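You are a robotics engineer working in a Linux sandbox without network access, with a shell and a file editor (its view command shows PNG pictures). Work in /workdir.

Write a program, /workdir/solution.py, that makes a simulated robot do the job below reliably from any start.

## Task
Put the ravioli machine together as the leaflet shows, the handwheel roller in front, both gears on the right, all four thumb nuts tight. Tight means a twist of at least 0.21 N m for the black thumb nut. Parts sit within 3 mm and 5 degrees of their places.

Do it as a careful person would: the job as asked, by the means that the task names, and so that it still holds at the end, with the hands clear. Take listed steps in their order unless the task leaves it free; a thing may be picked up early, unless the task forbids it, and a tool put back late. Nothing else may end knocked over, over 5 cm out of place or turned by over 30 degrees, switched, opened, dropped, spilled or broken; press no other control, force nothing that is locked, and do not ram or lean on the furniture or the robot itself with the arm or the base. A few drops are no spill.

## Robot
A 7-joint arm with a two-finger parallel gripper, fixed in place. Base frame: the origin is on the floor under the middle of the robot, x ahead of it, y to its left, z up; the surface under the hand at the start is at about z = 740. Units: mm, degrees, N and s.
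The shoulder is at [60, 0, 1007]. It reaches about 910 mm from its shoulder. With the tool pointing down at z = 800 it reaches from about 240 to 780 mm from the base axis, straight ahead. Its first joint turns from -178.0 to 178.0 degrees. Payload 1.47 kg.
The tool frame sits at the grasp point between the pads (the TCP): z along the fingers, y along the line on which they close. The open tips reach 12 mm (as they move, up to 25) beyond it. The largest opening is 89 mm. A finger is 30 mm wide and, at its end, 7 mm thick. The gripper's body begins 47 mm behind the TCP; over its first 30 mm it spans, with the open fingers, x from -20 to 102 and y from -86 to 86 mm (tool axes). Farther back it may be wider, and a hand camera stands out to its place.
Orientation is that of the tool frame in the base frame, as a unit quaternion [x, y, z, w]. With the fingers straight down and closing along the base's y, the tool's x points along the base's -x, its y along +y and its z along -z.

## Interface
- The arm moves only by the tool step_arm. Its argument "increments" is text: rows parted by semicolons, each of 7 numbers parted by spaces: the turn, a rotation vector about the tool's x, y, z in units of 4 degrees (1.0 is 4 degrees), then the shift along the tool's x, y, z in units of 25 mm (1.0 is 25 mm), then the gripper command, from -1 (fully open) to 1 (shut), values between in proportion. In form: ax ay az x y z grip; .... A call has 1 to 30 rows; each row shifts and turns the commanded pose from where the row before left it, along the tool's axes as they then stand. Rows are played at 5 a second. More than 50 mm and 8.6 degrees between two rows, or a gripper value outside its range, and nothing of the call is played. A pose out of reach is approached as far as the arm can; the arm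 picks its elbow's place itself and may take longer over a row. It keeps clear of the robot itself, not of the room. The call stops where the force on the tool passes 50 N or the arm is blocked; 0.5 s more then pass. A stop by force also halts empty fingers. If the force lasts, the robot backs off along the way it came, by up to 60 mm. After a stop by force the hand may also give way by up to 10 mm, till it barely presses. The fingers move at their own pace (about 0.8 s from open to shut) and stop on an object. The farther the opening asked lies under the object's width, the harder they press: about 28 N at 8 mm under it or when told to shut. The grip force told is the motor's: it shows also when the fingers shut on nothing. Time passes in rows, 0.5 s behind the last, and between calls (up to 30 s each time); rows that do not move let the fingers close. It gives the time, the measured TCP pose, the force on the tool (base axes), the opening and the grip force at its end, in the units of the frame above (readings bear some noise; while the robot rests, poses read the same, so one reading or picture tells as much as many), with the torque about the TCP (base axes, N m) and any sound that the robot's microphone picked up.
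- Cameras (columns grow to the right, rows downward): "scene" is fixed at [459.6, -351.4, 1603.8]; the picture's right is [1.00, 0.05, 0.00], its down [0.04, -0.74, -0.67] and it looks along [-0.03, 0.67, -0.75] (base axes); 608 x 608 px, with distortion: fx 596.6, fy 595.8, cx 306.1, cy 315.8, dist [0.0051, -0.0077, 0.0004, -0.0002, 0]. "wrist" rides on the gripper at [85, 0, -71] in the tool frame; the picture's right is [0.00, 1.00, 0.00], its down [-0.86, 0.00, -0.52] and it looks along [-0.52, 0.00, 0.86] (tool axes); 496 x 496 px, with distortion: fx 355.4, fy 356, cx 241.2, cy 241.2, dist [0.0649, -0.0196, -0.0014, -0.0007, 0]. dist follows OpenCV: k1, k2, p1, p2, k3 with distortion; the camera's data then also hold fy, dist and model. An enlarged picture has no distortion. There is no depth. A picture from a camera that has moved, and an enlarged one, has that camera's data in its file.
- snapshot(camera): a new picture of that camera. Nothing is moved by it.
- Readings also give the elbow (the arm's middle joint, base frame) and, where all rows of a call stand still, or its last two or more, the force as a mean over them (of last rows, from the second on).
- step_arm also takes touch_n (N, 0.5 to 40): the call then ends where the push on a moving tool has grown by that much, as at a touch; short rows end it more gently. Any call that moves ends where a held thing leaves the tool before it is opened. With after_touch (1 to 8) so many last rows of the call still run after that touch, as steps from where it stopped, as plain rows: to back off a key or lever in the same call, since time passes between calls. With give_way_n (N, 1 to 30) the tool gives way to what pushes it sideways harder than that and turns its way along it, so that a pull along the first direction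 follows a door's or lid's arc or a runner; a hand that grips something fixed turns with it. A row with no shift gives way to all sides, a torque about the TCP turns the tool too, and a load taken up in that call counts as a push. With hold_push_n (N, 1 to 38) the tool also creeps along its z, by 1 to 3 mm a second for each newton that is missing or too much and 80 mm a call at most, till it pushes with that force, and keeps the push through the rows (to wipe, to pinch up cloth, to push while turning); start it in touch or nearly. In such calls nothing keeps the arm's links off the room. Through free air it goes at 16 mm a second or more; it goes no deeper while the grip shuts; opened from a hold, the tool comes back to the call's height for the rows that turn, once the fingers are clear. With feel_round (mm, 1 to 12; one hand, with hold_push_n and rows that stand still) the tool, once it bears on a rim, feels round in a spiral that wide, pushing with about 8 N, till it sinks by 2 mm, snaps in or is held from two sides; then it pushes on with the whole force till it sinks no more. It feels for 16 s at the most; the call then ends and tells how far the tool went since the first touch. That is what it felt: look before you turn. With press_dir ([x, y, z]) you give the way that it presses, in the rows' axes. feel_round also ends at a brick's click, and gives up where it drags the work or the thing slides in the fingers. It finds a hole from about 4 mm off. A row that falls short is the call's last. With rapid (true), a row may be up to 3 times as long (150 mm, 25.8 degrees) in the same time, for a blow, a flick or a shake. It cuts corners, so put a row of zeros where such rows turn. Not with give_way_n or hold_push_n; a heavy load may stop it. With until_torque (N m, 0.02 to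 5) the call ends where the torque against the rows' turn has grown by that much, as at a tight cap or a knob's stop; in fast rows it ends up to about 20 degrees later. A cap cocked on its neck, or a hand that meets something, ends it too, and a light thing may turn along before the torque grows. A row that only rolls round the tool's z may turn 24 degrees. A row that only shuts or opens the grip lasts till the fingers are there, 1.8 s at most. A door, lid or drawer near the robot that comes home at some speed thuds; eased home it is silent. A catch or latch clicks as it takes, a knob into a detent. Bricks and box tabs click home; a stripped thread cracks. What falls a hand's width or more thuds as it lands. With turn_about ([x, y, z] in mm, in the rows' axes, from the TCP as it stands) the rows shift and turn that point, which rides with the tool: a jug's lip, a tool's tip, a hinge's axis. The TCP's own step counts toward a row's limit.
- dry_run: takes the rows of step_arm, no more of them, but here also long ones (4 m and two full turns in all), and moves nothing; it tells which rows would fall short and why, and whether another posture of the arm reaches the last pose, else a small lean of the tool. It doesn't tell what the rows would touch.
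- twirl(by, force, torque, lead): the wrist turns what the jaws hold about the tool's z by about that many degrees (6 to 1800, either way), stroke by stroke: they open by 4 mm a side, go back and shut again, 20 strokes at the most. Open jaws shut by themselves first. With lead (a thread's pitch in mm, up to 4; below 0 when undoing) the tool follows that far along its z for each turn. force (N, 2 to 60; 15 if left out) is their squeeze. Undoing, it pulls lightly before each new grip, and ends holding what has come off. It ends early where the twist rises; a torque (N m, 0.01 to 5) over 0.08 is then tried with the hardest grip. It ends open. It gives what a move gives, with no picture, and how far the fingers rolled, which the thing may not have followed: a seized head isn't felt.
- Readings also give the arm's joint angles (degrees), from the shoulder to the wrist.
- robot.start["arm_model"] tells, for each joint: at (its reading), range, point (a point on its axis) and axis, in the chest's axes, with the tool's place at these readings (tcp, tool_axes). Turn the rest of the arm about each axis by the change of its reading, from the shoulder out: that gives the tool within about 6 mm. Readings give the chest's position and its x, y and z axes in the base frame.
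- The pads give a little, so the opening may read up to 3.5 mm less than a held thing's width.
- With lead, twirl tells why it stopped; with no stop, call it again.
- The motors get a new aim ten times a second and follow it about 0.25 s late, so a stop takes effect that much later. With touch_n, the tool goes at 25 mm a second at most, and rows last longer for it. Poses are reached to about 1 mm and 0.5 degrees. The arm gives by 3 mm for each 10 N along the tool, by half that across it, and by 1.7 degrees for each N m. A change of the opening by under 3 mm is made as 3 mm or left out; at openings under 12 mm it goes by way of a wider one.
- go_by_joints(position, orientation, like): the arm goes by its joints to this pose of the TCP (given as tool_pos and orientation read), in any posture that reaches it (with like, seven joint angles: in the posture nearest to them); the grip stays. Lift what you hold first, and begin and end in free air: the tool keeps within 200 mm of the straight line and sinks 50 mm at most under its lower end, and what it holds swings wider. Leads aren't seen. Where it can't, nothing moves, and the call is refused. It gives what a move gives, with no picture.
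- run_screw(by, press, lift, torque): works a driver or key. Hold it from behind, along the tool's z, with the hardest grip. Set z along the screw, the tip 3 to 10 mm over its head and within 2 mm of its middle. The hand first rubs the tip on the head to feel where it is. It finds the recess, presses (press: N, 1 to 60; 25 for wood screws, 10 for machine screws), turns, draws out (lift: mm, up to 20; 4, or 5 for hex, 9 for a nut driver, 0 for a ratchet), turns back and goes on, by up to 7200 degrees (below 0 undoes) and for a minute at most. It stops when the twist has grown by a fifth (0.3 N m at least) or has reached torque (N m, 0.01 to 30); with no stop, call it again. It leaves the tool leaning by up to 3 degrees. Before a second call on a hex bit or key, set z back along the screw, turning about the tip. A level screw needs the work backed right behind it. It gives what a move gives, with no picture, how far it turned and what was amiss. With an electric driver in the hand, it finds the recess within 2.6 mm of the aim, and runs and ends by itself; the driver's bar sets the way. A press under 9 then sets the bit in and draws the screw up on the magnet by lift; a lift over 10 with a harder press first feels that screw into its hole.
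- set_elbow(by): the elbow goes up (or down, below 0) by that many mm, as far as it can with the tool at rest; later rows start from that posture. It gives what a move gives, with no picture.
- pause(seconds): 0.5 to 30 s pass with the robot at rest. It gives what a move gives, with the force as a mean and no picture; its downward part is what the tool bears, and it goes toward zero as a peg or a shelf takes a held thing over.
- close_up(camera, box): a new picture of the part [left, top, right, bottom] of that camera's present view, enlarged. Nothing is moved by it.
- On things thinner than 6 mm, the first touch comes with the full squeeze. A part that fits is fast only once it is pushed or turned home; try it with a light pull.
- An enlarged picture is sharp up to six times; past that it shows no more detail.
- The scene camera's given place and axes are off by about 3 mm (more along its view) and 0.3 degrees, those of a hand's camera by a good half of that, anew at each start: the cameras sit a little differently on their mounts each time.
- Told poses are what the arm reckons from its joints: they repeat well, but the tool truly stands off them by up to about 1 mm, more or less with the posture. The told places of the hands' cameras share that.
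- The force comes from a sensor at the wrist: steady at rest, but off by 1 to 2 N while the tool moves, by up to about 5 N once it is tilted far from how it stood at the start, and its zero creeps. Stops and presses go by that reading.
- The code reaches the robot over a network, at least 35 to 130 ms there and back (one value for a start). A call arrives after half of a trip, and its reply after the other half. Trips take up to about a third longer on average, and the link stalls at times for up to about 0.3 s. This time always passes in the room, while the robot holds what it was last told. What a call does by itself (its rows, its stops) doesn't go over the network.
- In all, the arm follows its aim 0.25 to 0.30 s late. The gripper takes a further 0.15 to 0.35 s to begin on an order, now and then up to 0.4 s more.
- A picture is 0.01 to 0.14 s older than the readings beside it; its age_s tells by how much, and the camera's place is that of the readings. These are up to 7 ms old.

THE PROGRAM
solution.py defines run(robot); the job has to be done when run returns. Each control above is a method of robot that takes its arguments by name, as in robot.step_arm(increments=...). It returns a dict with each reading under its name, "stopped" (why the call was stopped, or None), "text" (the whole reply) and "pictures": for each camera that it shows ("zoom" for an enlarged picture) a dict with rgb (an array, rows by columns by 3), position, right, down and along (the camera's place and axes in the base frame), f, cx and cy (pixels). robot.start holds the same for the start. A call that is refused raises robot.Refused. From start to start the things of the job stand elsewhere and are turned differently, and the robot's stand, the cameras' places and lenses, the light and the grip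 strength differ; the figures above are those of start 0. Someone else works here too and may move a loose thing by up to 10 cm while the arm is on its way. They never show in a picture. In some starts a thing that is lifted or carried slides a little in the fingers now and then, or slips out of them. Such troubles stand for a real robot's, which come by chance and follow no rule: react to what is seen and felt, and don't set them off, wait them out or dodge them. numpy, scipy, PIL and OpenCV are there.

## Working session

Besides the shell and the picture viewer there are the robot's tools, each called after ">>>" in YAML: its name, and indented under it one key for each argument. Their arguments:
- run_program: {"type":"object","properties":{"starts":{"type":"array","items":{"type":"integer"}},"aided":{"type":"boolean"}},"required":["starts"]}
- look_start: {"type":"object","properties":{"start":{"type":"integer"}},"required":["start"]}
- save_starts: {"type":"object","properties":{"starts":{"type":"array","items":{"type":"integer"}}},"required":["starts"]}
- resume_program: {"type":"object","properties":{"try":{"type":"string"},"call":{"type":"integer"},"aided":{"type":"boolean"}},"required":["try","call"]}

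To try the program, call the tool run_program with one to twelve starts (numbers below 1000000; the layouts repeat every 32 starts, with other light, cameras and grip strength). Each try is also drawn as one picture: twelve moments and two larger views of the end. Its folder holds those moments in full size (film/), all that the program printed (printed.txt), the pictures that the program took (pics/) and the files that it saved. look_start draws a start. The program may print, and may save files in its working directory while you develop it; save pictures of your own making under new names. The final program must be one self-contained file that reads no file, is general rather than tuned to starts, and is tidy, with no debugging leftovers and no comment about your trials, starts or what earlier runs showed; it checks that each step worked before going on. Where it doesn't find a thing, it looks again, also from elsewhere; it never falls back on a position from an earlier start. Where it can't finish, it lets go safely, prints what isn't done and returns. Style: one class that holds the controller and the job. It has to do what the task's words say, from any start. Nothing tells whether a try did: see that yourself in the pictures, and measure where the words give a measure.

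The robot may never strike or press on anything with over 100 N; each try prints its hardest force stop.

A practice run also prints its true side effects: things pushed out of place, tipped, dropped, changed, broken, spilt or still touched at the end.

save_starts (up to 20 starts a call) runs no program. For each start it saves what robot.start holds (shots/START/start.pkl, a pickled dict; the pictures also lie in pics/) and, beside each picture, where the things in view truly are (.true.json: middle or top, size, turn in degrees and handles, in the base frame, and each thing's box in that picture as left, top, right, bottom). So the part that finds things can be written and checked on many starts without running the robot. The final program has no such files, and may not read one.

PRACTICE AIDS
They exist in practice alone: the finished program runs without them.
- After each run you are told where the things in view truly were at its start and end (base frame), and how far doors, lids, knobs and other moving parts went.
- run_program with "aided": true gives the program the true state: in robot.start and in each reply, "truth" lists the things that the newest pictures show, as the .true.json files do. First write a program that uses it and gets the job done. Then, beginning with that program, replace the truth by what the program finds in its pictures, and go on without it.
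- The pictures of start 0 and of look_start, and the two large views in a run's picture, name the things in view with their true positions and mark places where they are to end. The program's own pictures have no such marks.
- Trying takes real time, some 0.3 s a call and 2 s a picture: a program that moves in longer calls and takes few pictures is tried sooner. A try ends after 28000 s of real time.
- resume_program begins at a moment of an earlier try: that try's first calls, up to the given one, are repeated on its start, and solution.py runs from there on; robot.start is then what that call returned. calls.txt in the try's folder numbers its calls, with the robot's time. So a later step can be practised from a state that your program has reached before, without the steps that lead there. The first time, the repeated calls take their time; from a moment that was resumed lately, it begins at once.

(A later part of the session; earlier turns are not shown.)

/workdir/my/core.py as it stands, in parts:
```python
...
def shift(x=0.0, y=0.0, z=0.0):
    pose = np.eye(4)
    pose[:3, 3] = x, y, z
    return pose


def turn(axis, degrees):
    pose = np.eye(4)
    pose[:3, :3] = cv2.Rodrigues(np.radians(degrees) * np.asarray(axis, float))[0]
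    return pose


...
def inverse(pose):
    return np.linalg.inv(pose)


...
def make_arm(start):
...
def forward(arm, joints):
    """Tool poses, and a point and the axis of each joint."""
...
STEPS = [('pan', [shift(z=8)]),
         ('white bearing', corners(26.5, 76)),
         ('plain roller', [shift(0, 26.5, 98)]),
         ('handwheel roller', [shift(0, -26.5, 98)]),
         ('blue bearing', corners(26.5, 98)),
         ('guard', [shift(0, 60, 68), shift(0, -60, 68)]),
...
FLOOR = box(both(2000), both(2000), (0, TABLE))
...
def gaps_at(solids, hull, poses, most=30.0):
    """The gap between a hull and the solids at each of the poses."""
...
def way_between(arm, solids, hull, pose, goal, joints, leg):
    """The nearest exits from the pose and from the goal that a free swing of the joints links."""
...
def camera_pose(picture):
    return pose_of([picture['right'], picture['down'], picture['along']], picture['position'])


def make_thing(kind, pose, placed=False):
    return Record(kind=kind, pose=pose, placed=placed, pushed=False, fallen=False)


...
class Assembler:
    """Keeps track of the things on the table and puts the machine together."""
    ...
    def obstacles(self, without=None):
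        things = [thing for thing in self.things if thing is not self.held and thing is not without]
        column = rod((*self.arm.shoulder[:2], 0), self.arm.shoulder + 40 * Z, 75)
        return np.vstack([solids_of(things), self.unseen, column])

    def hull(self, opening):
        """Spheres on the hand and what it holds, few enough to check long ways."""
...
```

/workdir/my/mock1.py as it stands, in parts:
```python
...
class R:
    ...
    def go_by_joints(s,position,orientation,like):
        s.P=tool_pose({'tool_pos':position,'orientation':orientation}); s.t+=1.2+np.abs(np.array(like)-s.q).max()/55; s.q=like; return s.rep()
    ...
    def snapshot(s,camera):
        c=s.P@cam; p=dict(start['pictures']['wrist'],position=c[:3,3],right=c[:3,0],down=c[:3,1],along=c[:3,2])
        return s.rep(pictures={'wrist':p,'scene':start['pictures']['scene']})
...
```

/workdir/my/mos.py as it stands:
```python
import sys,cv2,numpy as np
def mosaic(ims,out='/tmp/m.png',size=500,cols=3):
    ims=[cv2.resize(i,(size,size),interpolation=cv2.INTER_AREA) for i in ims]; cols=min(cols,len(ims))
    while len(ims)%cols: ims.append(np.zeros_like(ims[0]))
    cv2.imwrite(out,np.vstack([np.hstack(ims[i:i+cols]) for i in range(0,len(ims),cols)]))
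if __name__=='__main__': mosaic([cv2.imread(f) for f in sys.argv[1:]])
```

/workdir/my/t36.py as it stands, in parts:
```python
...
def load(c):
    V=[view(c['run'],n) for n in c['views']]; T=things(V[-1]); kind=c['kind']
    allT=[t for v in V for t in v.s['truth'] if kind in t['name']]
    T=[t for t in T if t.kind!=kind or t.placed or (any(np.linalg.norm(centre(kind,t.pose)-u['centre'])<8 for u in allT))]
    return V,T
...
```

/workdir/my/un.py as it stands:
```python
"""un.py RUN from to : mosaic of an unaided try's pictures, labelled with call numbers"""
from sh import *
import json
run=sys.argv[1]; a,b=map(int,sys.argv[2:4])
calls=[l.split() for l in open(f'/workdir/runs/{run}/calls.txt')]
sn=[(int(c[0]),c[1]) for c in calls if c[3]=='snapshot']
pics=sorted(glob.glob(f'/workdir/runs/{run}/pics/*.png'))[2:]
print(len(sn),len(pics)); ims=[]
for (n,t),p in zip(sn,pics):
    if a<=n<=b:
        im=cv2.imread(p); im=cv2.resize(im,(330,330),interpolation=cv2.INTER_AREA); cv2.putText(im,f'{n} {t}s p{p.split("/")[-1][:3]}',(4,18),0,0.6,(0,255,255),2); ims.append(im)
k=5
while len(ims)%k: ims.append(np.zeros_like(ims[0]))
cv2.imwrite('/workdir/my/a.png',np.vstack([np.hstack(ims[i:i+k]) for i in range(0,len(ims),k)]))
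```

```bash
cd /workdir/my; awk '{printf "%s:%.1f%s ",$1,$2-t,substr($4,1,2); t=$2; if($4=="snapshot") printf "| "}' ../runs/042_start47/calls.txt | sed 's/[0-9]*:\([0-9.]*\(st\|go\|tw\)\)/\1/g; s/:[0-9.]*sn//g'; python un.py 042_start47 20 150
```

```text
1 | 2.9go 3 | 1.7go 5 | 1.8go 7 | 3.1go 9 | 2.1go 11 | 5.3st 2.1go 3.5st 15 | 1.6go 17 | 1.8go 19 | 1.7go 21 | 1.6go 23 | 31.1st 2.9go 5.4st 27 | 1.4st 1.4go 1.8st 31 | 1.5st 1.5go 3.0st 35 | 1.9go 37 | 2.7go 39 | 8.2st 1.1st 2.4go 1.8st 44 | 4.8st 1.4st 2.9st 1.4st 2.7go 4.6st 51 | 6.8st 3.0st 1.7st 2.2st 1.5st 2.6go 1.9st 2.6st 1.1st 1.4st 3.0st 1.3st 2.6st 2.7st 1.7st 3.0st 1.2st 2.3st 70 | 5.6go 2.6st 1.5st 74 | 4.7st 1.5st 2.8st 2.7go 3.9st 80 | 5.3st 1.7st 2.2st 84 | 4.6go 2.7st 1.2st 88 | 4.8st 1.2st 2.8st 1.8go 3.1st 94 | 5.2st 1.7st 2.2st 98 | 2.7st 1.6go 1.0st 102 | 4.8st 1.2st 2.9st 1.9st 2.8go 5.4st 109 | 5.3st 1.5st 2.0st 113 | 2.1st 1.7go 3.1st 1.3st 118 | 4.8st 1.3st 2.8st 1.9st 2.4go 4.4st 125 | 5.3st 1.2st 2.3st 129 | 2.3st 2.7go 2.7st 1.4st 134 | 4.9st 2.0st 2.8st 2.0st 1.6go 6.8st 141 | 5.0st 1.2st 2.3st 145 | 2.5st 1.9go 3.0st 1.3st 150 | 5.0st 2.0st 2.8st 2.6st 2.3go 6.9st 157 | 4.9st 1.6st 1.4st 161 | 2.4st 3.2go 9.6st 1.5st 166 | 5.2st 2.8go 169 | 5.6st 1.4st 2.9st 1.1st 2.4go 3.8st 176 | 3.9st 1.2st 2.3st 180 | 6.0go 2.2st 183 | 4.8st 1.2st 2.9st 2.6go 3.8st 189 | 3.5st 1.6st 2.2st 193 | 3.5st 1.7go 3.0st 1.4st 198 | 4.8st 1.4st 2.8st 2.8st 2.2go 3.8st 205 | 2.7st 1.2st 2.3st 209 | 2.7st 2.6go 1.8st 1.4st 214 | 4.7st 1.5st 2.8st 2.2st 2.4go 4.6st 221 | 2.7st 1.2st 2.0st 225 | 9.6go 2.5st 228 | 1.7st 3.6go 231 | 4.8st 1.3st 2.8st 1.9st 2.2go 5.4st 238 | 6.7st 1.2st 2.3st 242 | 5.4go 2.4st 245 | 2.0st 1.6go 248 | 4.8st 1.5st 2.8st 1.9st 2.6go 3.8st 255 | 6.6st 1.3st 2.2st 259 | 2.1st 3.7go 1.5st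 263 | 4.8st 1.2st 3.0st 2.9st 2.2go 3.1st 270 | 4.1st 1.6st 2.3st 274 | 2.3st 3.2go 3.1st 1.3st 279 | 4.8st 1.5st 2.8st 2.5st 1.2go 1.9st 286 | 4.0st 1.7st 2.2st 290 | 2.4st 2.8go 1.6st 1.5go 2.0st 296 | 3.2go 298 | 2.4st 2.9go 301 | 4.8st 1.2st 2.9st 1.1st 2.4go 3.9st 308 | 2.8st 65.4tw 63.9tw 34.1tw 12.2tw 1.5st 2.2st 316 | 2.2st 1.7st 2.1go 3.0st 321 | 4.8st 1.4st 2.9st 1.8st 1.9go 1.9st 328 | 2.9st 66.7tw 63.6tw 34.3tw 12.4tw 1.3st 2.1st 336 | 1.7st 3.4go 3.1st 340 | 4.8st 1.5st 2.8st 2.1st 3.2go 3.0st 347 | 2.9st 64.2tw 62.1tw 33.6tw 12.5tw 1.4st 2.3st 355 | 1.7st 2.2go 3.1st 359 | 4.8st 1.5st 2.8st 1.4st 1.6go 3.1st 366 | 2.9st 66.5tw 63.5tw 35.8tw 12.7tw 0.8st 2.3st 374 | 3.1go 1.9st 1.4st 378 | 4.8st 1.8st 2.8st 3.6st 4.3go 1.8st 385 | 3.5st 1.6st 2.2st 389 | 2.2go 1.2st 392 | 82 82
```

View /workdir/my/a.png

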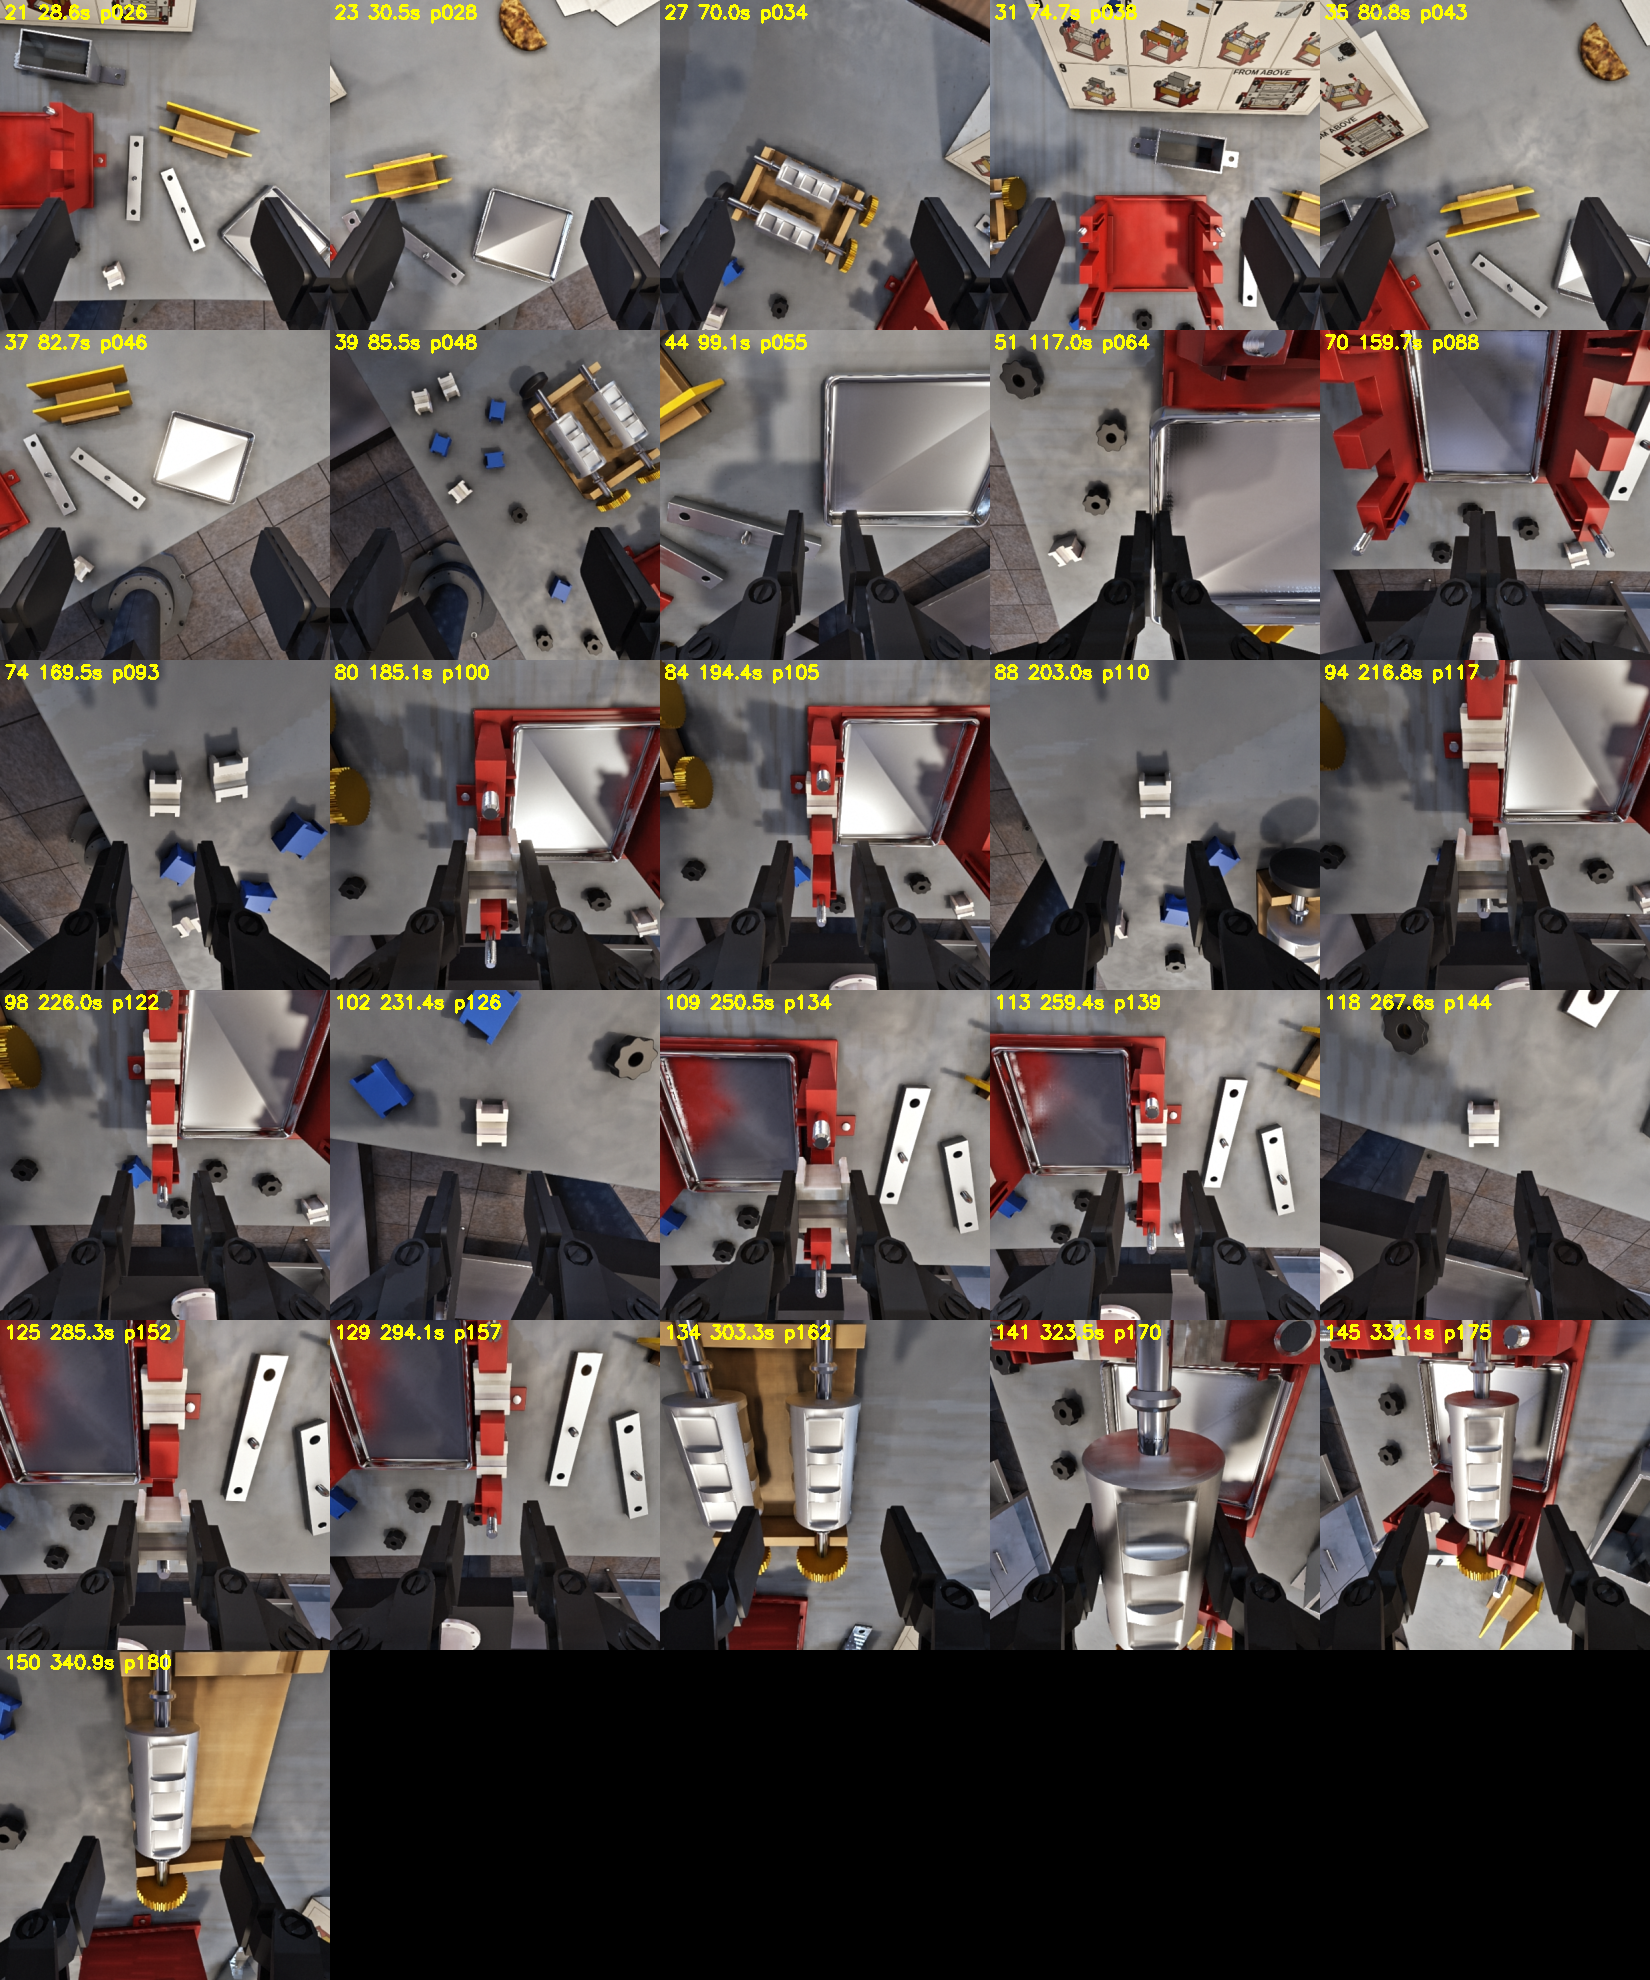

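```bash
cd /workdir/my; python un.py 042_start47 286 305; cat > /workdir/solution.py <<'E'
def run(robot):
    print(robot.start['text'])
    robot.snapshot(camera='scene'); robot.snapshot(camera='wrist')
E
cp /workdir/solution.py stub_print.py
```

```text
82 82
```

View /workdir/my/a.png

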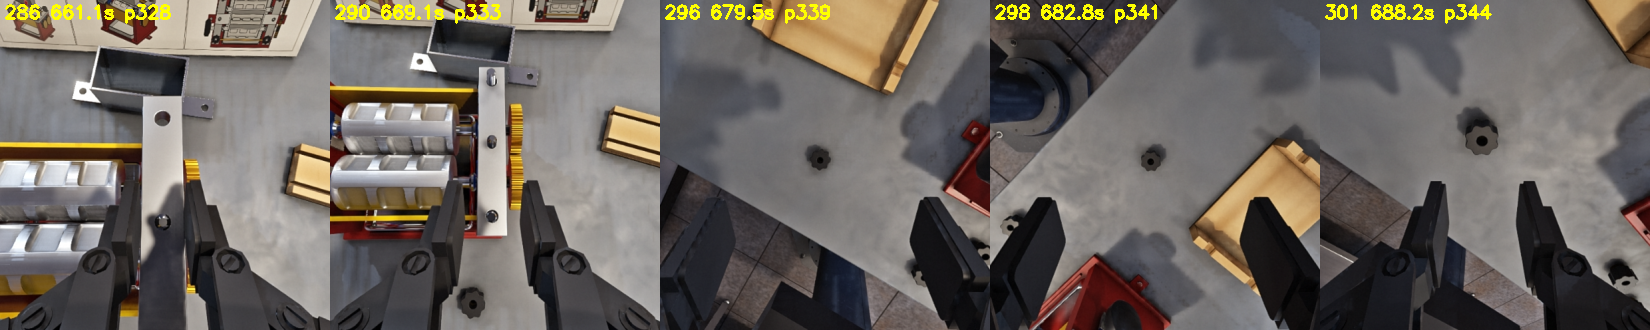

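>>> resume_program:
  try: "042_start47"
  call: 292

```text
start 47: the program ran to its end; ended at 675 s after 2 calls; force stops 1, the hardest at 62 N; side effects: rav bar1 is still touched; picture: runs/043_start47/film.png
truly, at the start (base frame, mm): white lower bearing middle [373.0, 523.0, 751.0], turned -18.0 degrees; blue upper bearing middle [431.0, 372.0, 751.0], turned 66.0 degrees; white lower bearing middle [426.0, 522.0, 751.0], turned 173.0 degrees; blue upper bearing middle [363.0, 442.0, 751.0], turned -49.0 degrees; white lower bearing middle [351.0, 354.0, 751.0], turned -80.0 degrees; blue upper bearing middle [478.0, 443.0, 751.0], turned 141.0 degrees; white lower bearing middle [350.0, -139.0, 751.0], turned 112.0 degrees; blue upper bearing middle [417.0, 119.0, 751.0], turned -54.0 degrees; handwheel roller middle [554.0, 331.0, 776.0], turned -85.0 degrees; plain roller middle [635.0, 323.0, 776.0], turned -85.0 degrees; catch pan middle [410.0, -422.0, 750.0], turned 134.0 degrees; yellow finger guard middle [580.0, -291.0, 771.0], turned -108.0 degrees; clamp bar middle [519.0, -175.0, 754.0], turned -93.0 degrees; yellow finger guard middle [618.0, -304.0, 771.0], turned -108.0 degrees; clamp bar middle [463.0, -260.0, 754.0], turned -68.0 degrees; filling hopper middle [712.0, -61.0, 772.0], turned 82.0 degrees
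truly, at the end (base frame, mm): white lower bearing middle [577.0, 85.0, 827.0], turned -90.0 degrees; blue upper bearing middle [523.0, -85.0, 849.0], turned 90.0 degrees; white lower bearing middle [524.0, 85.0, 827.0], turned 90.0 degrees; blue upper bearing middle [523.0, 85.0, 849.0], turned -90.0 degrees; blue upper bearing middle [577.0, 85.0, 849.0], turned 90.0 degrees; blue upper bearing middle [577.0, -85.0, 849.0], turned -91.0 degrees; handwheel roller middle [524.0, 8.0, 838.0], turned -90.0 degrees; plain roller middle [577.0, -8.0, 838.0], turned -90.0 degrees; catch pan middle [551.0, 1.0, 758.0], turned -90.0 degrees; yellow finger guard middle [610.0, -1.0, 833.0], turned -90.0 degrees; clamp bar middle [551.0, -86.0, 874.0], turned -90.0 degrees; yellow finger guard middle [490.0, 1.0, 833.0], turned -90.0 degrees; clamp bar middle [550.0, 86.0, 875.0], turned -90.0 degrees; filling hopper middle [712.0, -61.0, 772.0], turned 82.0 degrees; black thumb nut middle [420.0, 266.0, 749.0], turned 70.0 degrees; black thumb nut middle [348.0, 57.0, 749.0], turned -98.0 degrees
time_s: 674.3
tool_pos: [535.7, 103.1, 903.2]
orientation: [0.963, 0.164, 0.174, 0.126]
wrist_force: [3.0, -8.4, 2.2]
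torque: [-0.19, -0.03, -0.1]
opening: 32.0
gripper_force: 4.9
joint angles: [12.1, -1.5, 4.2, 136.1, -33.5, 30.9, 23.9]
elbow: [103.0, 12.9, 1301.1]
chest position: [0.0, -0.1, 1007.0]
chest axes: [[1.0, 0.0002, 0.0], [-0.0002, 1.0, 0.0003], [0.0, -0.0003, 1.0]]
stops so far: 1, the hardest at 62 N
stopped: the force on the tool passed its limit at 62 N (the readings are from after the stop); the commanded pose is now the measured one
```

>>> resume_program:
  try: "042_start47"
  call: 291

```text
start 47: the program ran to its end; ended at 672 s after 2 calls; force stops 0; side effects: none; picture: runs/044_start47/film.png
truly, at the start (base frame, mm): white lower bearing middle [373.0, 523.0, 751.0], turned -18.0 degrees; blue upper bearing middle [431.0, 372.0, 751.0], turned 66.0 degrees; white lower bearing middle [426.0, 522.0, 751.0], turned 173.0 degrees; blue upper bearing middle [363.0, 442.0, 751.0], turned -49.0 degrees; white lower bearing middle [351.0, 354.0, 751.0], turned -80.0 degrees; blue upper bearing middle [478.0, 443.0, 751.0], turned 141.0 degrees; white lower bearing middle [350.0, -139.0, 751.0], turned 112.0 degrees; blue upper bearing middle [417.0, 119.0, 751.0], turned -54.0 degrees; handwheel roller middle [554.0, 331.0, 776.0], turned -85.0 degrees; plain roller middle [635.0, 323.0, 776.0], turned -85.0 degrees; catch pan middle [410.0, -422.0, 750.0], turned 134.0 degrees; yellow finger guard middle [580.0, -291.0, 771.0], turned -108.0 degrees; clamp bar middle [519.0, -175.0, 754.0], turned -93.0 degrees; yellow finger guard middle [618.0, -304.0, 771.0], turned -108.0 degrees; clamp bar middle [463.0, -260.0, 754.0], turned -68.0 degrees; filling hopper middle [712.0, -61.0, 772.0], turned 82.0 degrees
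truly, at the end (base frame, mm): white lower bearing middle [577.0, 85.0, 827.0], turned -90.0 degrees; blue upper bearing middle [523.0, -85.0, 849.0], turned 90.0 degrees; white lower bearing middle [524.0, 85.0, 827.0], turned 90.0 degrees; blue upper bearing middle [523.0, 85.0, 849.0], turned -90.0 degrees; blue upper bearing middle [577.0, 85.0, 849.0], turned 90.0 degrees; blue upper bearing middle [577.0, -85.0, 849.0], turned -91.0 degrees; handwheel roller middle [524.0, 8.0, 838.0], turned -90.0 degrees; plain roller middle [577.0, -8.0, 838.0], turned -90.0 degrees; catch pan middle [551.0, 1.0, 758.0], turned -90.0 degrees; yellow finger guard middle [610.0, -1.0, 833.0], turned -90.0 degrees; clamp bar middle [551.0, -86.0, 874.0], turned -90.0 degrees; yellow finger guard middle [490.0, 1.0, 833.0], turned -90.0 degrees; clamp bar middle [551.0, 85.0, 874.0], turned -90.0 degrees; filling hopper middle [712.0, -61.0, 772.0], turned 82.0 degrees; black thumb nut middle [420.0, 266.0, 749.0], turned 70.0 degrees; black thumb nut middle [348.0, 57.0, 749.0], turned -98.0 degrees
time_s: 671.5
tool_pos: [479.1, -86.0, 1009.1]
orientation: [0.923, 0.001, 0.384, 0.001]
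wrist_force: [0.8, -0.3, -1.1]
torque: [0.04, -0.03, 0.02]
opening: 30.4
gripper_force: 0.1
joint angles: [-30.7, -15.9, 0.3, 135.0, -131.5, -28.7, 112.5]
elbow: [35.0, 14.9, 1303.1]
joints allow a turn about the tool's z of: [70.0, -330.0]
chest position: [0.0, 0.1, 1007.0]
chest axes: [[1.0, 0.0, 0.0], [0.0, 1.0, 0.0], [0.0, 0.0, 1.0]]
```

```bash
cd /workdir/runs; cat 042_start47/pics/344_wrist.json | tr -d ' \n'; echo; cat 042_start47/pics/333_wrist.json | tr -d ' \n'
```

```text
{"position":[478.2,329.6,930.5],"right":[0.7341,-0.6791,-0.0033],"down":[-0.5812,-0.6308,0.5142],"along":[-0.3512,-0.3755,-0.8577],"f":355.4,"cx":241.2,"cy":241.2,"fy":356.0,"dist":[0.0649,-0.0196,-0.0014,-0.0007,0],"model":"radial","age_s":0.023}
{"position":[489.5,-84.1,1065.4],"right":[0.0008,-1.0,0.0016],"down":[-0.9704,-0.0012,-0.2417],"along":[0.2417,-0.0013,-0.9704],"f":355.4,"cx":241.2,"cy":241.2,"fy":356.0,"dist":[0.0649,-0.0196,-0.0014,-0.0007,0],"model":"radial","age_s":0.049}
```

```bash
cd /workdir/my; cat > t63.py <<'E'
from sh import *
import json
d=C.Assembler.__new__(C.Assembler); vars(d).update(pickle.load(open('/workdir/runs/038_start19/state_145.pkl','rb')))
arm=d.arm
a=np.array([-30.7,-15.9,0.3,135.0,-131.5,-28.7,112.5]); hit=np.array([12.1,-1.5,4.2,136.1,-33.5,30.9,23.9])
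goal=camera_pose(json.load(open('/workdir/runs/042_start47/pics/344_wrist.json')))@inverse(d.camera)
F=shift(550,0,740)@turn(Z,-90)
th=[make_thing('frame',F)]+[make_thing(k,F@s) for k,ss in STEPS[:7] for s in ss]+[make_thing('cradle',shift(595,327,740)@turn(Z,-85))]
d.things=th; d.opening=30
room=arm,np.vstack([d.obstacles(),FLOOR]),d.hull(30)
s,e=way_between(*room,forward(arm,a[None])[0][0],goal,a,360)
print(s.length,e.length,e.joints,e.pose[:3,3]); b=e.joints
print('progress',np.round((hit-a)/(b-a),2).tolist())
L=np.linspace(a,b,11); T=forward(arm,L)[0]
for q,t,g in zip(L,T,gaps_at(room[1],room[2],T,200)): print(q,t[:3,3],t[:3,2],'%.0f'%g)
print(forward(arm,hit[None])[0][0][:3,3])
E
python t63.py
```

```text
0.0 25.0 [ 36.3   2.1   0.  129.2   0.4  48.4 -11.2] [421.  266.2 883.6]
progress [0.64, 0.8, -13.0, -0.19, 0.74, 0.77, 0.72]
[ -30.7  -15.9    0.3  135.  -131.5  -28.7  112.5] [ 479.   -85.1 1009.3] [ 0.7 -0.  -0.7] 93
[ -24.   -14.1    0.3  134.4 -118.3  -21.   100.1] [ 529.6  -53.2 1029.9] [ 0.8 -0.  -0.6] 118
[ -17.3  -12.3    0.2  133.8 -105.1  -13.3   87.8] [ 568.4  -24.1 1045.6] [ 0.8 -0.  -0.6] 142
[-10.6 -10.5   0.2 133.3 -91.9  -5.6  75.4] [ 595.8    2.9 1052.6] [ 0.8 -0.1 -0.5] 147
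[ -3.9  -8.7   0.2 132.7 -78.8   2.2  63. ] [ 611.9   29.6 1048.6] [ 0.8 -0.1 -0.6] 134
[  2.8  -6.9   0.1 132.1 -65.6   9.9  50.6] [ 616.    58.3 1033.3] [ 0.8 -0.1 -0.6] 113
[  9.5  -5.1   0.1 131.5 -52.4  17.6  38.3] [ 607.1   91.  1008.1] [ 0.7 -0.1 -0.7] 86
[ 16.2  -3.3   0.1 130.9 -39.2  25.3  25.9] [583.7 128.8 976. ] [ 0.6 -0.1 -0.8] 71
[ 22.9  -1.5   0.1 130.3 -26.   33.   13.5] [544.8 171.7 941.3] [ 0.4 -0.1 -0.9] 64
[ 29.6   0.3   0.  129.8 -12.8  40.7   1.1] [490.2 218.3 908.9] [ 0.2 -0.  -1. ] 71
[ 36.3   2.1   0.  129.2   0.4  48.4 -11.2] [421.  266.2 883.6] [ 0.  0. -1.] 119
[535.3 103.6 903.3]
```

```bash
cat > /workdir/solution.py <<'E'
import sys; sys.path.insert(0,'/workdir/my')
from core import *
np.set_printoptions(precision=0,suppress=True,linewidth=200)
def run(robot):
    arm=make_arm(robot.start); S=[robot.start]
    def go(q,tag=''):
        q=np.array(q,float); a=np.array(S[0]['joint angles']); T=forward(arm,np.linspace(a,q,21))[0]; P=T[-1]
        w=T[:,:3,3]-T[0,:3,3]; u=w[-1]; s=np.clip(w@u/(u@u+1e-9),0,1); dev=np.linalg.norm(w-s[:,None]*u,axis=1).max(); sink=min(T[0,2,3],P[2,3])-T[:,2,3].min()
        try: r=robot.go_by_joints(position=P[:3,3].tolist(),orientation=Rotation.from_matrix(P[:3,:3]).as_quat().tolist(),like=q.tolist())
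        except robot.Refused as e:
            print(tag,'REFUSED dq',q-a,'to',q,'dev %.0f sink %.0f'%(dev,sink)); return False
        if tag: print(tag,'%.2fs'%(r['time_s']-S[0]['time_s']),'dq',q-a,'err',np.array(r['joint angles'])-q,'path %.0f dev %.0f sink %.0f'%(np.linalg.norm(np.diff(w,axis=0),axis=1).sum(),dev,sink),r['stopped'] or '')
        S[0]=r; return True
    def legs(q,n,tag=''):
        for x in np.linspace(S[0]['joint angles'],q,n+1)[1:]: go(x,tag)
    h=np.array([0,-25,0,115,0,70,0.])
    legs(h,3)
    for j,ds in ((0,(10,30,60)),(6,(30,60,120)),(4,(30,60)),(5,(-20,-40,-65,-100))):
        for d in ds: go(h+d*np.eye(7)[j],'cal'); go(h,'bak')
    up=np.array([0,-12,0,0,0,0,0])
    for name,a,b in (('47',[-30.7,-15.9,0.3,135.0,-131.5,-28.7,112.5],[36.3,2.1,0,129.2,0.4,48.4,-11.2]),('22',[13.4,-8.8,-3.7,159.0,-53.6,-38.0,-62.9],[82.5,10.2,0,117.1,0,52.8,11.9]),('19',[67.2,21.0,-0.2,106.7,-7.9,47.5,-36.5],[46.0,-10.3,0.0,135.8,10.7,-5.6,79.9])):
        a,b=a+up,b+up
        legs(a,5,'to'+name)
        for n in (1,1,2,4):
            legs(b,n,f'{name} fwd{n}'); legs(a,4)
E
```

```text
(no output)
```

>>> run_program:
  starts: [47]
  aided: true

```text
start 47: the program ran to its end; ended at 203 s after 114 calls; force stops 0; side effects: none; picture: runs/045_start47/film.png
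truly, at the start (base frame, mm): white lower bearing middle [373.0, 523.0, 751.0], turned -18.0 degrees; blue upper bearing middle [431.0, 372.0, 751.0], turned 66.0 degrees; white lower bearing middle [426.0, 522.0, 751.0], turned 173.0 degrees; blue upper bearing middle [363.0, 442.0, 751.0], turned -49.0 degrees; white lower bearing middle [351.0, 354.0, 751.0], turned -80.0 degrees; blue upper bearing middle [478.0, 443.0, 751.0], turned 141.0 degrees; white lower bearing middle [350.0, -139.0, 751.0], turned 112.0 degrees; blue upper bearing middle [417.0, 119.0, 751.0], turned -54.0 degrees; handwheel roller middle [554.0, 331.0, 776.0], turned -85.0 degrees; plain roller middle [635.0, 323.0, 776.0], turned -85.0 degrees; catch pan middle [410.0, -422.0, 750.0], turned 134.0 degrees; yellow finger guard middle [580.0, -291.0, 771.0], turned -108.0 degrees; clamp bar middle [519.0, -175.0, 754.0], turned -93.0 degrees; yellow finger guard middle [618.0, -304.0, 771.0], turned -108.0 degrees; clamp bar middle [463.0, -260.0, 754.0], turned -68.0 degrees; filling hopper middle [712.0, -61.0, 772.0], turned 82.0 degrees
truly, at the end (base frame, mm): white lower bearing middle [373.0, 523.0, 751.0], turned -18.0 degrees; blue upper bearing middle [431.0, 372.0, 751.0], turned 66.0 degrees; white lower bearing middle [426.0, 522.0, 751.0], turned 173.0 degrees; blue upper bearing middle [363.0, 442.0, 751.0], turned -49.0 degrees; white lower bearing middle [351.0, 354.0, 751.0], turned -80.0 degrees; blue upper bearing middle [478.0, 443.0, 751.0], turned 141.0 degrees; white lower bearing middle [350.0, -139.0, 751.0], turned 112.0 degrees; blue upper bearing middle [417.0, 119.0, 751.0], turned -54.0 degrees; handwheel roller middle [554.0, 331.0, 776.0],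 turned -85.0 degrees; plain roller middle [635.0, 323.0, 776.0], turned -85.0 degrees; catch pan middle [410.0, -422.0, 750.0], turned 134.0 degrees; yellow finger guard middle [580.0, -291.0, 771.0], turned -108.0 degrees; clamp bar middle [519.0, -175.0, 754.0], turned -93.0 degrees; yellow finger guard middle [618.0, -304.0, 771.0], turned -108.0 degrees; clamp bar middle [463.0, -260.0, 754.0], turned -68.0 degrees; filling hopper middle [712.0, -61.0, 772.0], turned 82.0 degrees
 4.  15.  -2. -35.] err [ 0.  0. -0.  0. -0. -0.  0.] path 50 dev 1 sink 0 
to22 1.60s dq [  8.   1.  -0.   5.  16.  -2. -35.] err [-0.  0.  0. -0. -0. -0.  0.] path 37 dev 2 sink 0 
22 fwd1 3.40s dq [ 70.  19.   4. -42.  54.  91.  74.] err [-8.  0.  7. -0.  0.  0. -0.] path 509 dev 113 sink 0 
22 fwd1 3.40s dq [ 69.  19.   3. -42.  54.  91.  75.] err [-8.  0.  8. -0.  0.  0. -0.] path 507 dev 112 sink 0 
22 fwd2 1.70s dq [ 34.  10.   3. -21.  26.  45.  38.] err [ 0.  0. -0. -0. -0. -0.  0.] path 184 dev 30 sink 0 
22 fwd2 2.50s dq [ 34.   9.   3. -21.  27.  45.  38.] err [-5.  0.  5. -0.  0.  0. -0.] path 324 dev 34 sink 0 
22 fwd4 2.10s dq [ 17.   5.   1. -11.  13.  23.  19.] err [ 1.  0. -1. -0. -1.  0.  1.] path 81 dev 7 sink 0 
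22 fwd4 1.30s dq [ 16.   5.   2. -10.  14.  22.  18.] err [-4. -0.  4.  0.  4. -0. -3.] path 102 dev 8 sink 0 
22 fwd4 1.30s dq [ 21.   5.  -3. -11.  10.  23.  22.] err [-8. -0.  8.  0.  2. -0. -1.] path 141 dev 8 sink 0 
22 fwd4 2.10s dq [ 25.   5.  -7. -11.  12.  23.  20.] err [-8.  0.  7. -0.  0.  0. -0.] path 182 dev 10 sink 0 
to19 1.40s dq [ 11.   6.   1. -10.   9.  17.   5.] err [-1.  0.  1.  0.  1. -0. -1.] path 62 dev 4 sink 0 
to19 1.10s dq [ 12.   6.  -1. -11.   8.  17.   6.] err [ 1.  0. -1. -0. -2.  0.  2.] path 61 dev 4 sink 0 
to19 1.20s dq [ 10.   6.   2. -10.  11.  17.   3.] err [-2.  0.  2. -0.  0.  0. -0.] path 74 dev 5 sink 0 
to19 1.20s dq [ 13.   6.  -1. -10.   9.  17.   6.] err [-7.  0.  8. -0. -1.  0.  1.] path 95 dev 4 sink 0 
to19 1.90s dq [ 18.   6.  -7. -10.  10.  17.   5.] err [ 2.  0. -2.  0.  0. -0. -0.] path 118 dev 4 sink 0 
19 fwd1 3.90s dq [-23. -31.   2.  29.  18. -53. 116.] err [-0.  0.  2. -0.  7. -0. -6.] path 325 dev 35 sink 0 
19 fwd1 3.10s dq [-22. -31.   2.  29.  18. -53. 117.] err [-0.  0.  2. -0.  7. -0. -6.] path 324 dev 35 sink 0 
19 fwd2 2.00s dq [-11. -16.   1.  15.   9. -27.  58.] err [ 5.  0. -4. -0. -1. -0.  1.] path 146 dev 8 sink 0 
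19 fwd2 1.90s dq [-16. -16.   5.  15.  10. -26.  58.] err [-1.  0.  2. -0.  3.  0. -2.] path 179 dev 10 sink 0 
19 fwd4 1.40s dq [ -6.  -8.   0.   7.   5. -13.  29.] err [ 3.  0. -3. -0. -0.  0.  0.] path 68 dev 2 sink 0 
19 fwd4 1.40s dq [ -8.  -8.   3.   7.   5. -14.  29.] err [ 4. -0. -4. -0. -1.  0.  1.] path 77 dev 2 sink 0 
19 fwd4 1.60s dq [-10.  -8.   4.   7.   6. -14.  28.] err [-2.  0.  2. -0.  2.  0. -2.] path 86 dev 2 sink 0 
19 fwd4 1.40s dq [ -3.  -8.  -2.   8.   2. -14.  31.] err [-0.  0.  2. -0.  6. -0. -5.] path 93 dev 3 sink 0
```

```bash
cd /workdir/runs; head -46 045_start47/printed.txt | sed 's/\. / /g; s/\.\]/]/g; s/  */ /g; s/-0 /0 /g; s/-0\]/0]/'
```

```text
cal 1.00s dq [10 0 0 0 0 0 0] err [0 0 0 0 0 0 0] path 75 dev 2 sink 0 
bak 1.10s dq [-10 0 0 0 0 0 0] err [ 0 0 0 0 0 0 0] path 74 dev 2 sink 0 
cal 1.40s dq [30 0 0 0 0 0 0] err [0 0 1 0 0 0 0] path 221 dev 14 sink 0 
bak 1.60s dq [-30 0 -1 0 0 0 0] err [ 0 0 0 0 0 0 0] path 222 dev 15 sink 0 
cal 2.10s dq [60 0 0 0 0 0 0] err [-2 0 2 0 1 0 0] path 443 dev 57 sink 0 
bak 2.80s dq [-58 0 -2 0 -1 0 0] err [ 0 0 0 0 0 0 0] path 443 dev 57 sink 0 
cal 2.20s dq [0 0 0 0 0 0 30] err [-2 0 1 0 1 0 0] path 1 dev 0 sink 0 
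bak 1.40s dq [ 2 0 -1 0 -1 0 -30] err [ 0 0 0 0 0 0 0] path 0 dev 0 sink 0 
cal 2.00s dq [0 0 0 0 0 0 60] err [-2 0 2 0 1 0 -1] path 1 dev 0 sink 0 
bak 2.00s dq [ 2 0 -2 0 -1 0 -59] err [ 2 0 -1 0 0 0 0] path 1 dev 0 sink 0 
cal 3.20s dq [ -2 0 1 0 0 0 120] err [ 1 0 -1 0 0 0 0] path 0 dev 0 sink 0 
bak 3.20s dq [ -1 0 1 0 0 0 -120] err [ 0 0 0 0 0 0 0] path 1 dev 0 sink 0 
cal 1.40s dq [0 0 0 0 30 0 0] err [ 0 0 0 0 0 0 0] path 108 dev 7 sink 0 
bak 1.40s dq [ 0 0 0 0 -30 0 0] err [0 0 0 0 0 0 -0] path 108 dev 7 sink 0 
cal 2.00s dq [ 0 0 0 0 60 0 0] err [ 2 0 -1 0 -1 -1 1] path 216 dev 28 sink 0 
bak 2.00s dq [ -2 0 1 0 -59 1 -1] err [0 0 0 0 0 0 0] path 215 dev 27 sink 0 
cal 1.30s dq [ 0 0 0 0 0 -20 0] err [0 0 0 0 0 0 0] path 91 dev 4 sink 0 
bak 1.20s dq [ 0 0 0 0 0 20 0] err [0 0 0 0 0 0 0] path 90 dev 4 sink 0 
cal 1.70s dq [ 0 0 0 0 0 -40 0] err [0 0 0 0 0 0 0] path 180 dev 15 sink 0 
bak 1.60s dq [ 0 0 0 0 0 40 0] err [0 0 0 0 0 0 0] path 180 dev 15 sink 0 
cal 2.10s dq [ 0 0 0 0 0 -65 0] err [-1 0 0 0 0 0 1] path 292 dev 40 sink 0 
bak 2.10s dq [ 1 0 0 0 0 65 -1] err [ 0 0 0 0 0 0 0] path 293 dev 40 sink 0 
cal 2.80s dq [ 0 0 0 0 0 -100 0] err [0 0 0 0 0 0 -0] path 450 dev 92 sink 0 
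bak 2.80s dq [ 0 0 0 0 0 100 0] err [0 0 0 0 0 0 0] path 450 dev 92 sink 0 
to47 1.30s dq [ -6 -1 0 4 -26 -20 22] err [0 0 0 0 0 0 0] path 130 dev 7 sink 0 
to47 1.40s dq [ -6 -1 0 4 -27 -20 23] err [ 0 0 0 0 0 0 0] path 72 dev 6 sink 0 
to47 1.30s dq [ -6 -1 0 4 -26 -19 22] err [-1 0 1 0 0 0 0] path 31 dev 10 sink 0 
to47 1.30s dq [ -5 -1 -1 4 -27 -19 23] err [ 3 0 -2 2 6 1 -6] path 78 dev 6 sink 0 
to47 1.40s dq [ -9 0 2 2 -32 -21 29] err [ 1 0 -1 0 0 0 -1] path 133 dev 9 sink 0 
47 fwd1 4.00s dq [ 66 18 1 -6 132 77 -123] err [-2 0 2 0 0 0 0] path 543 dev 166 sink 0 
47 fwd1 5.10s dq [ 66 18 0 -6 132 77 -124] err [ 0 0 0 0 0 0 0] path 543 dev 167 sink 0 
47 fwd2 2.10s dq [ 33 9 0 -3 66 38 -62] err [ 1 0 -1 0 0 1 0] path 212 dev 32 sink 0 
47 fwd2 2.10s dq [ 32 9 1 -3 66 38 -62] err [ 2 0 -2 0 -1 0 1] path 331 dev 34 sink 0 
47 fwd4 1.50s dq [ 17 5 0 -2 33 19 -31] err [ 2 0 -2 1 3 1 -4] path 134 dev 3 sink 0 
47 fwd4 2.30s dq [ 15 5 2 -2 30 18 -27] err [ 2 0 -1 0 -1 0 1] path 77 dev 11 sink 0 
47 fwd4 1.50s dq [ 15 5 1 -1 34 19 -31] err [ 3 0 -3 0 -1 1 1] path 127 dev 8 sink 0 
47 fwd4 1.40s dq [ 13 4 3 -1 34 19 -32] err [-1 0 1 0 0 0 0] path 205 dev 11 sink 0 
to22 1.70s dq [ 9 1 -1 5 16 -2 -35] err [-1 0 1 0 1 0 -1] path 93 dev 2 sink 0 
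to22 2.30s dq [ 10 2 -2 4 15 -2 -35] err [ 1 0 0 0 0 1 0] path 79 dev 1 sink 0 
to22 1.50s dq [ 8 2 0 5 16 -2 -35] err [0 0 0 0 1 0 -1] path 65 dev 1 sink 0 
to22 1.50s dq [ 9 2 -1 4 15 -2 -35] err [ 0 0 0 0 0 0 0] path 50 dev 1 sink 0 
to22 1.60s dq [ 8 1 0 5 16 -2 -35] err [0 0 0 0 0 0 0] path 37 dev 2 sink 0 
22 fwd1 3.40s dq [ 70 19 4 -42 54 91 74] err [-8 0 7 0 0 0 0] path 509 dev 113 sink 0 
22 fwd1 3.40s dq [ 69 19 3 -42 54 91 75] err [-8 0 8 0 0 0 0] path 507 dev 112 sink 0 
22 fwd2 1.70s dq [ 34 10 3 -21 26 45 38] err [ 0 0 0 0 0 0 0] path 184 dev 30 sink 0 
22 fwd2 2.50s dq [ 34 9 3 -21 27 45 38] err [-5 0 5 0 0 0 0] path 324 dev 34 sink 0 
```

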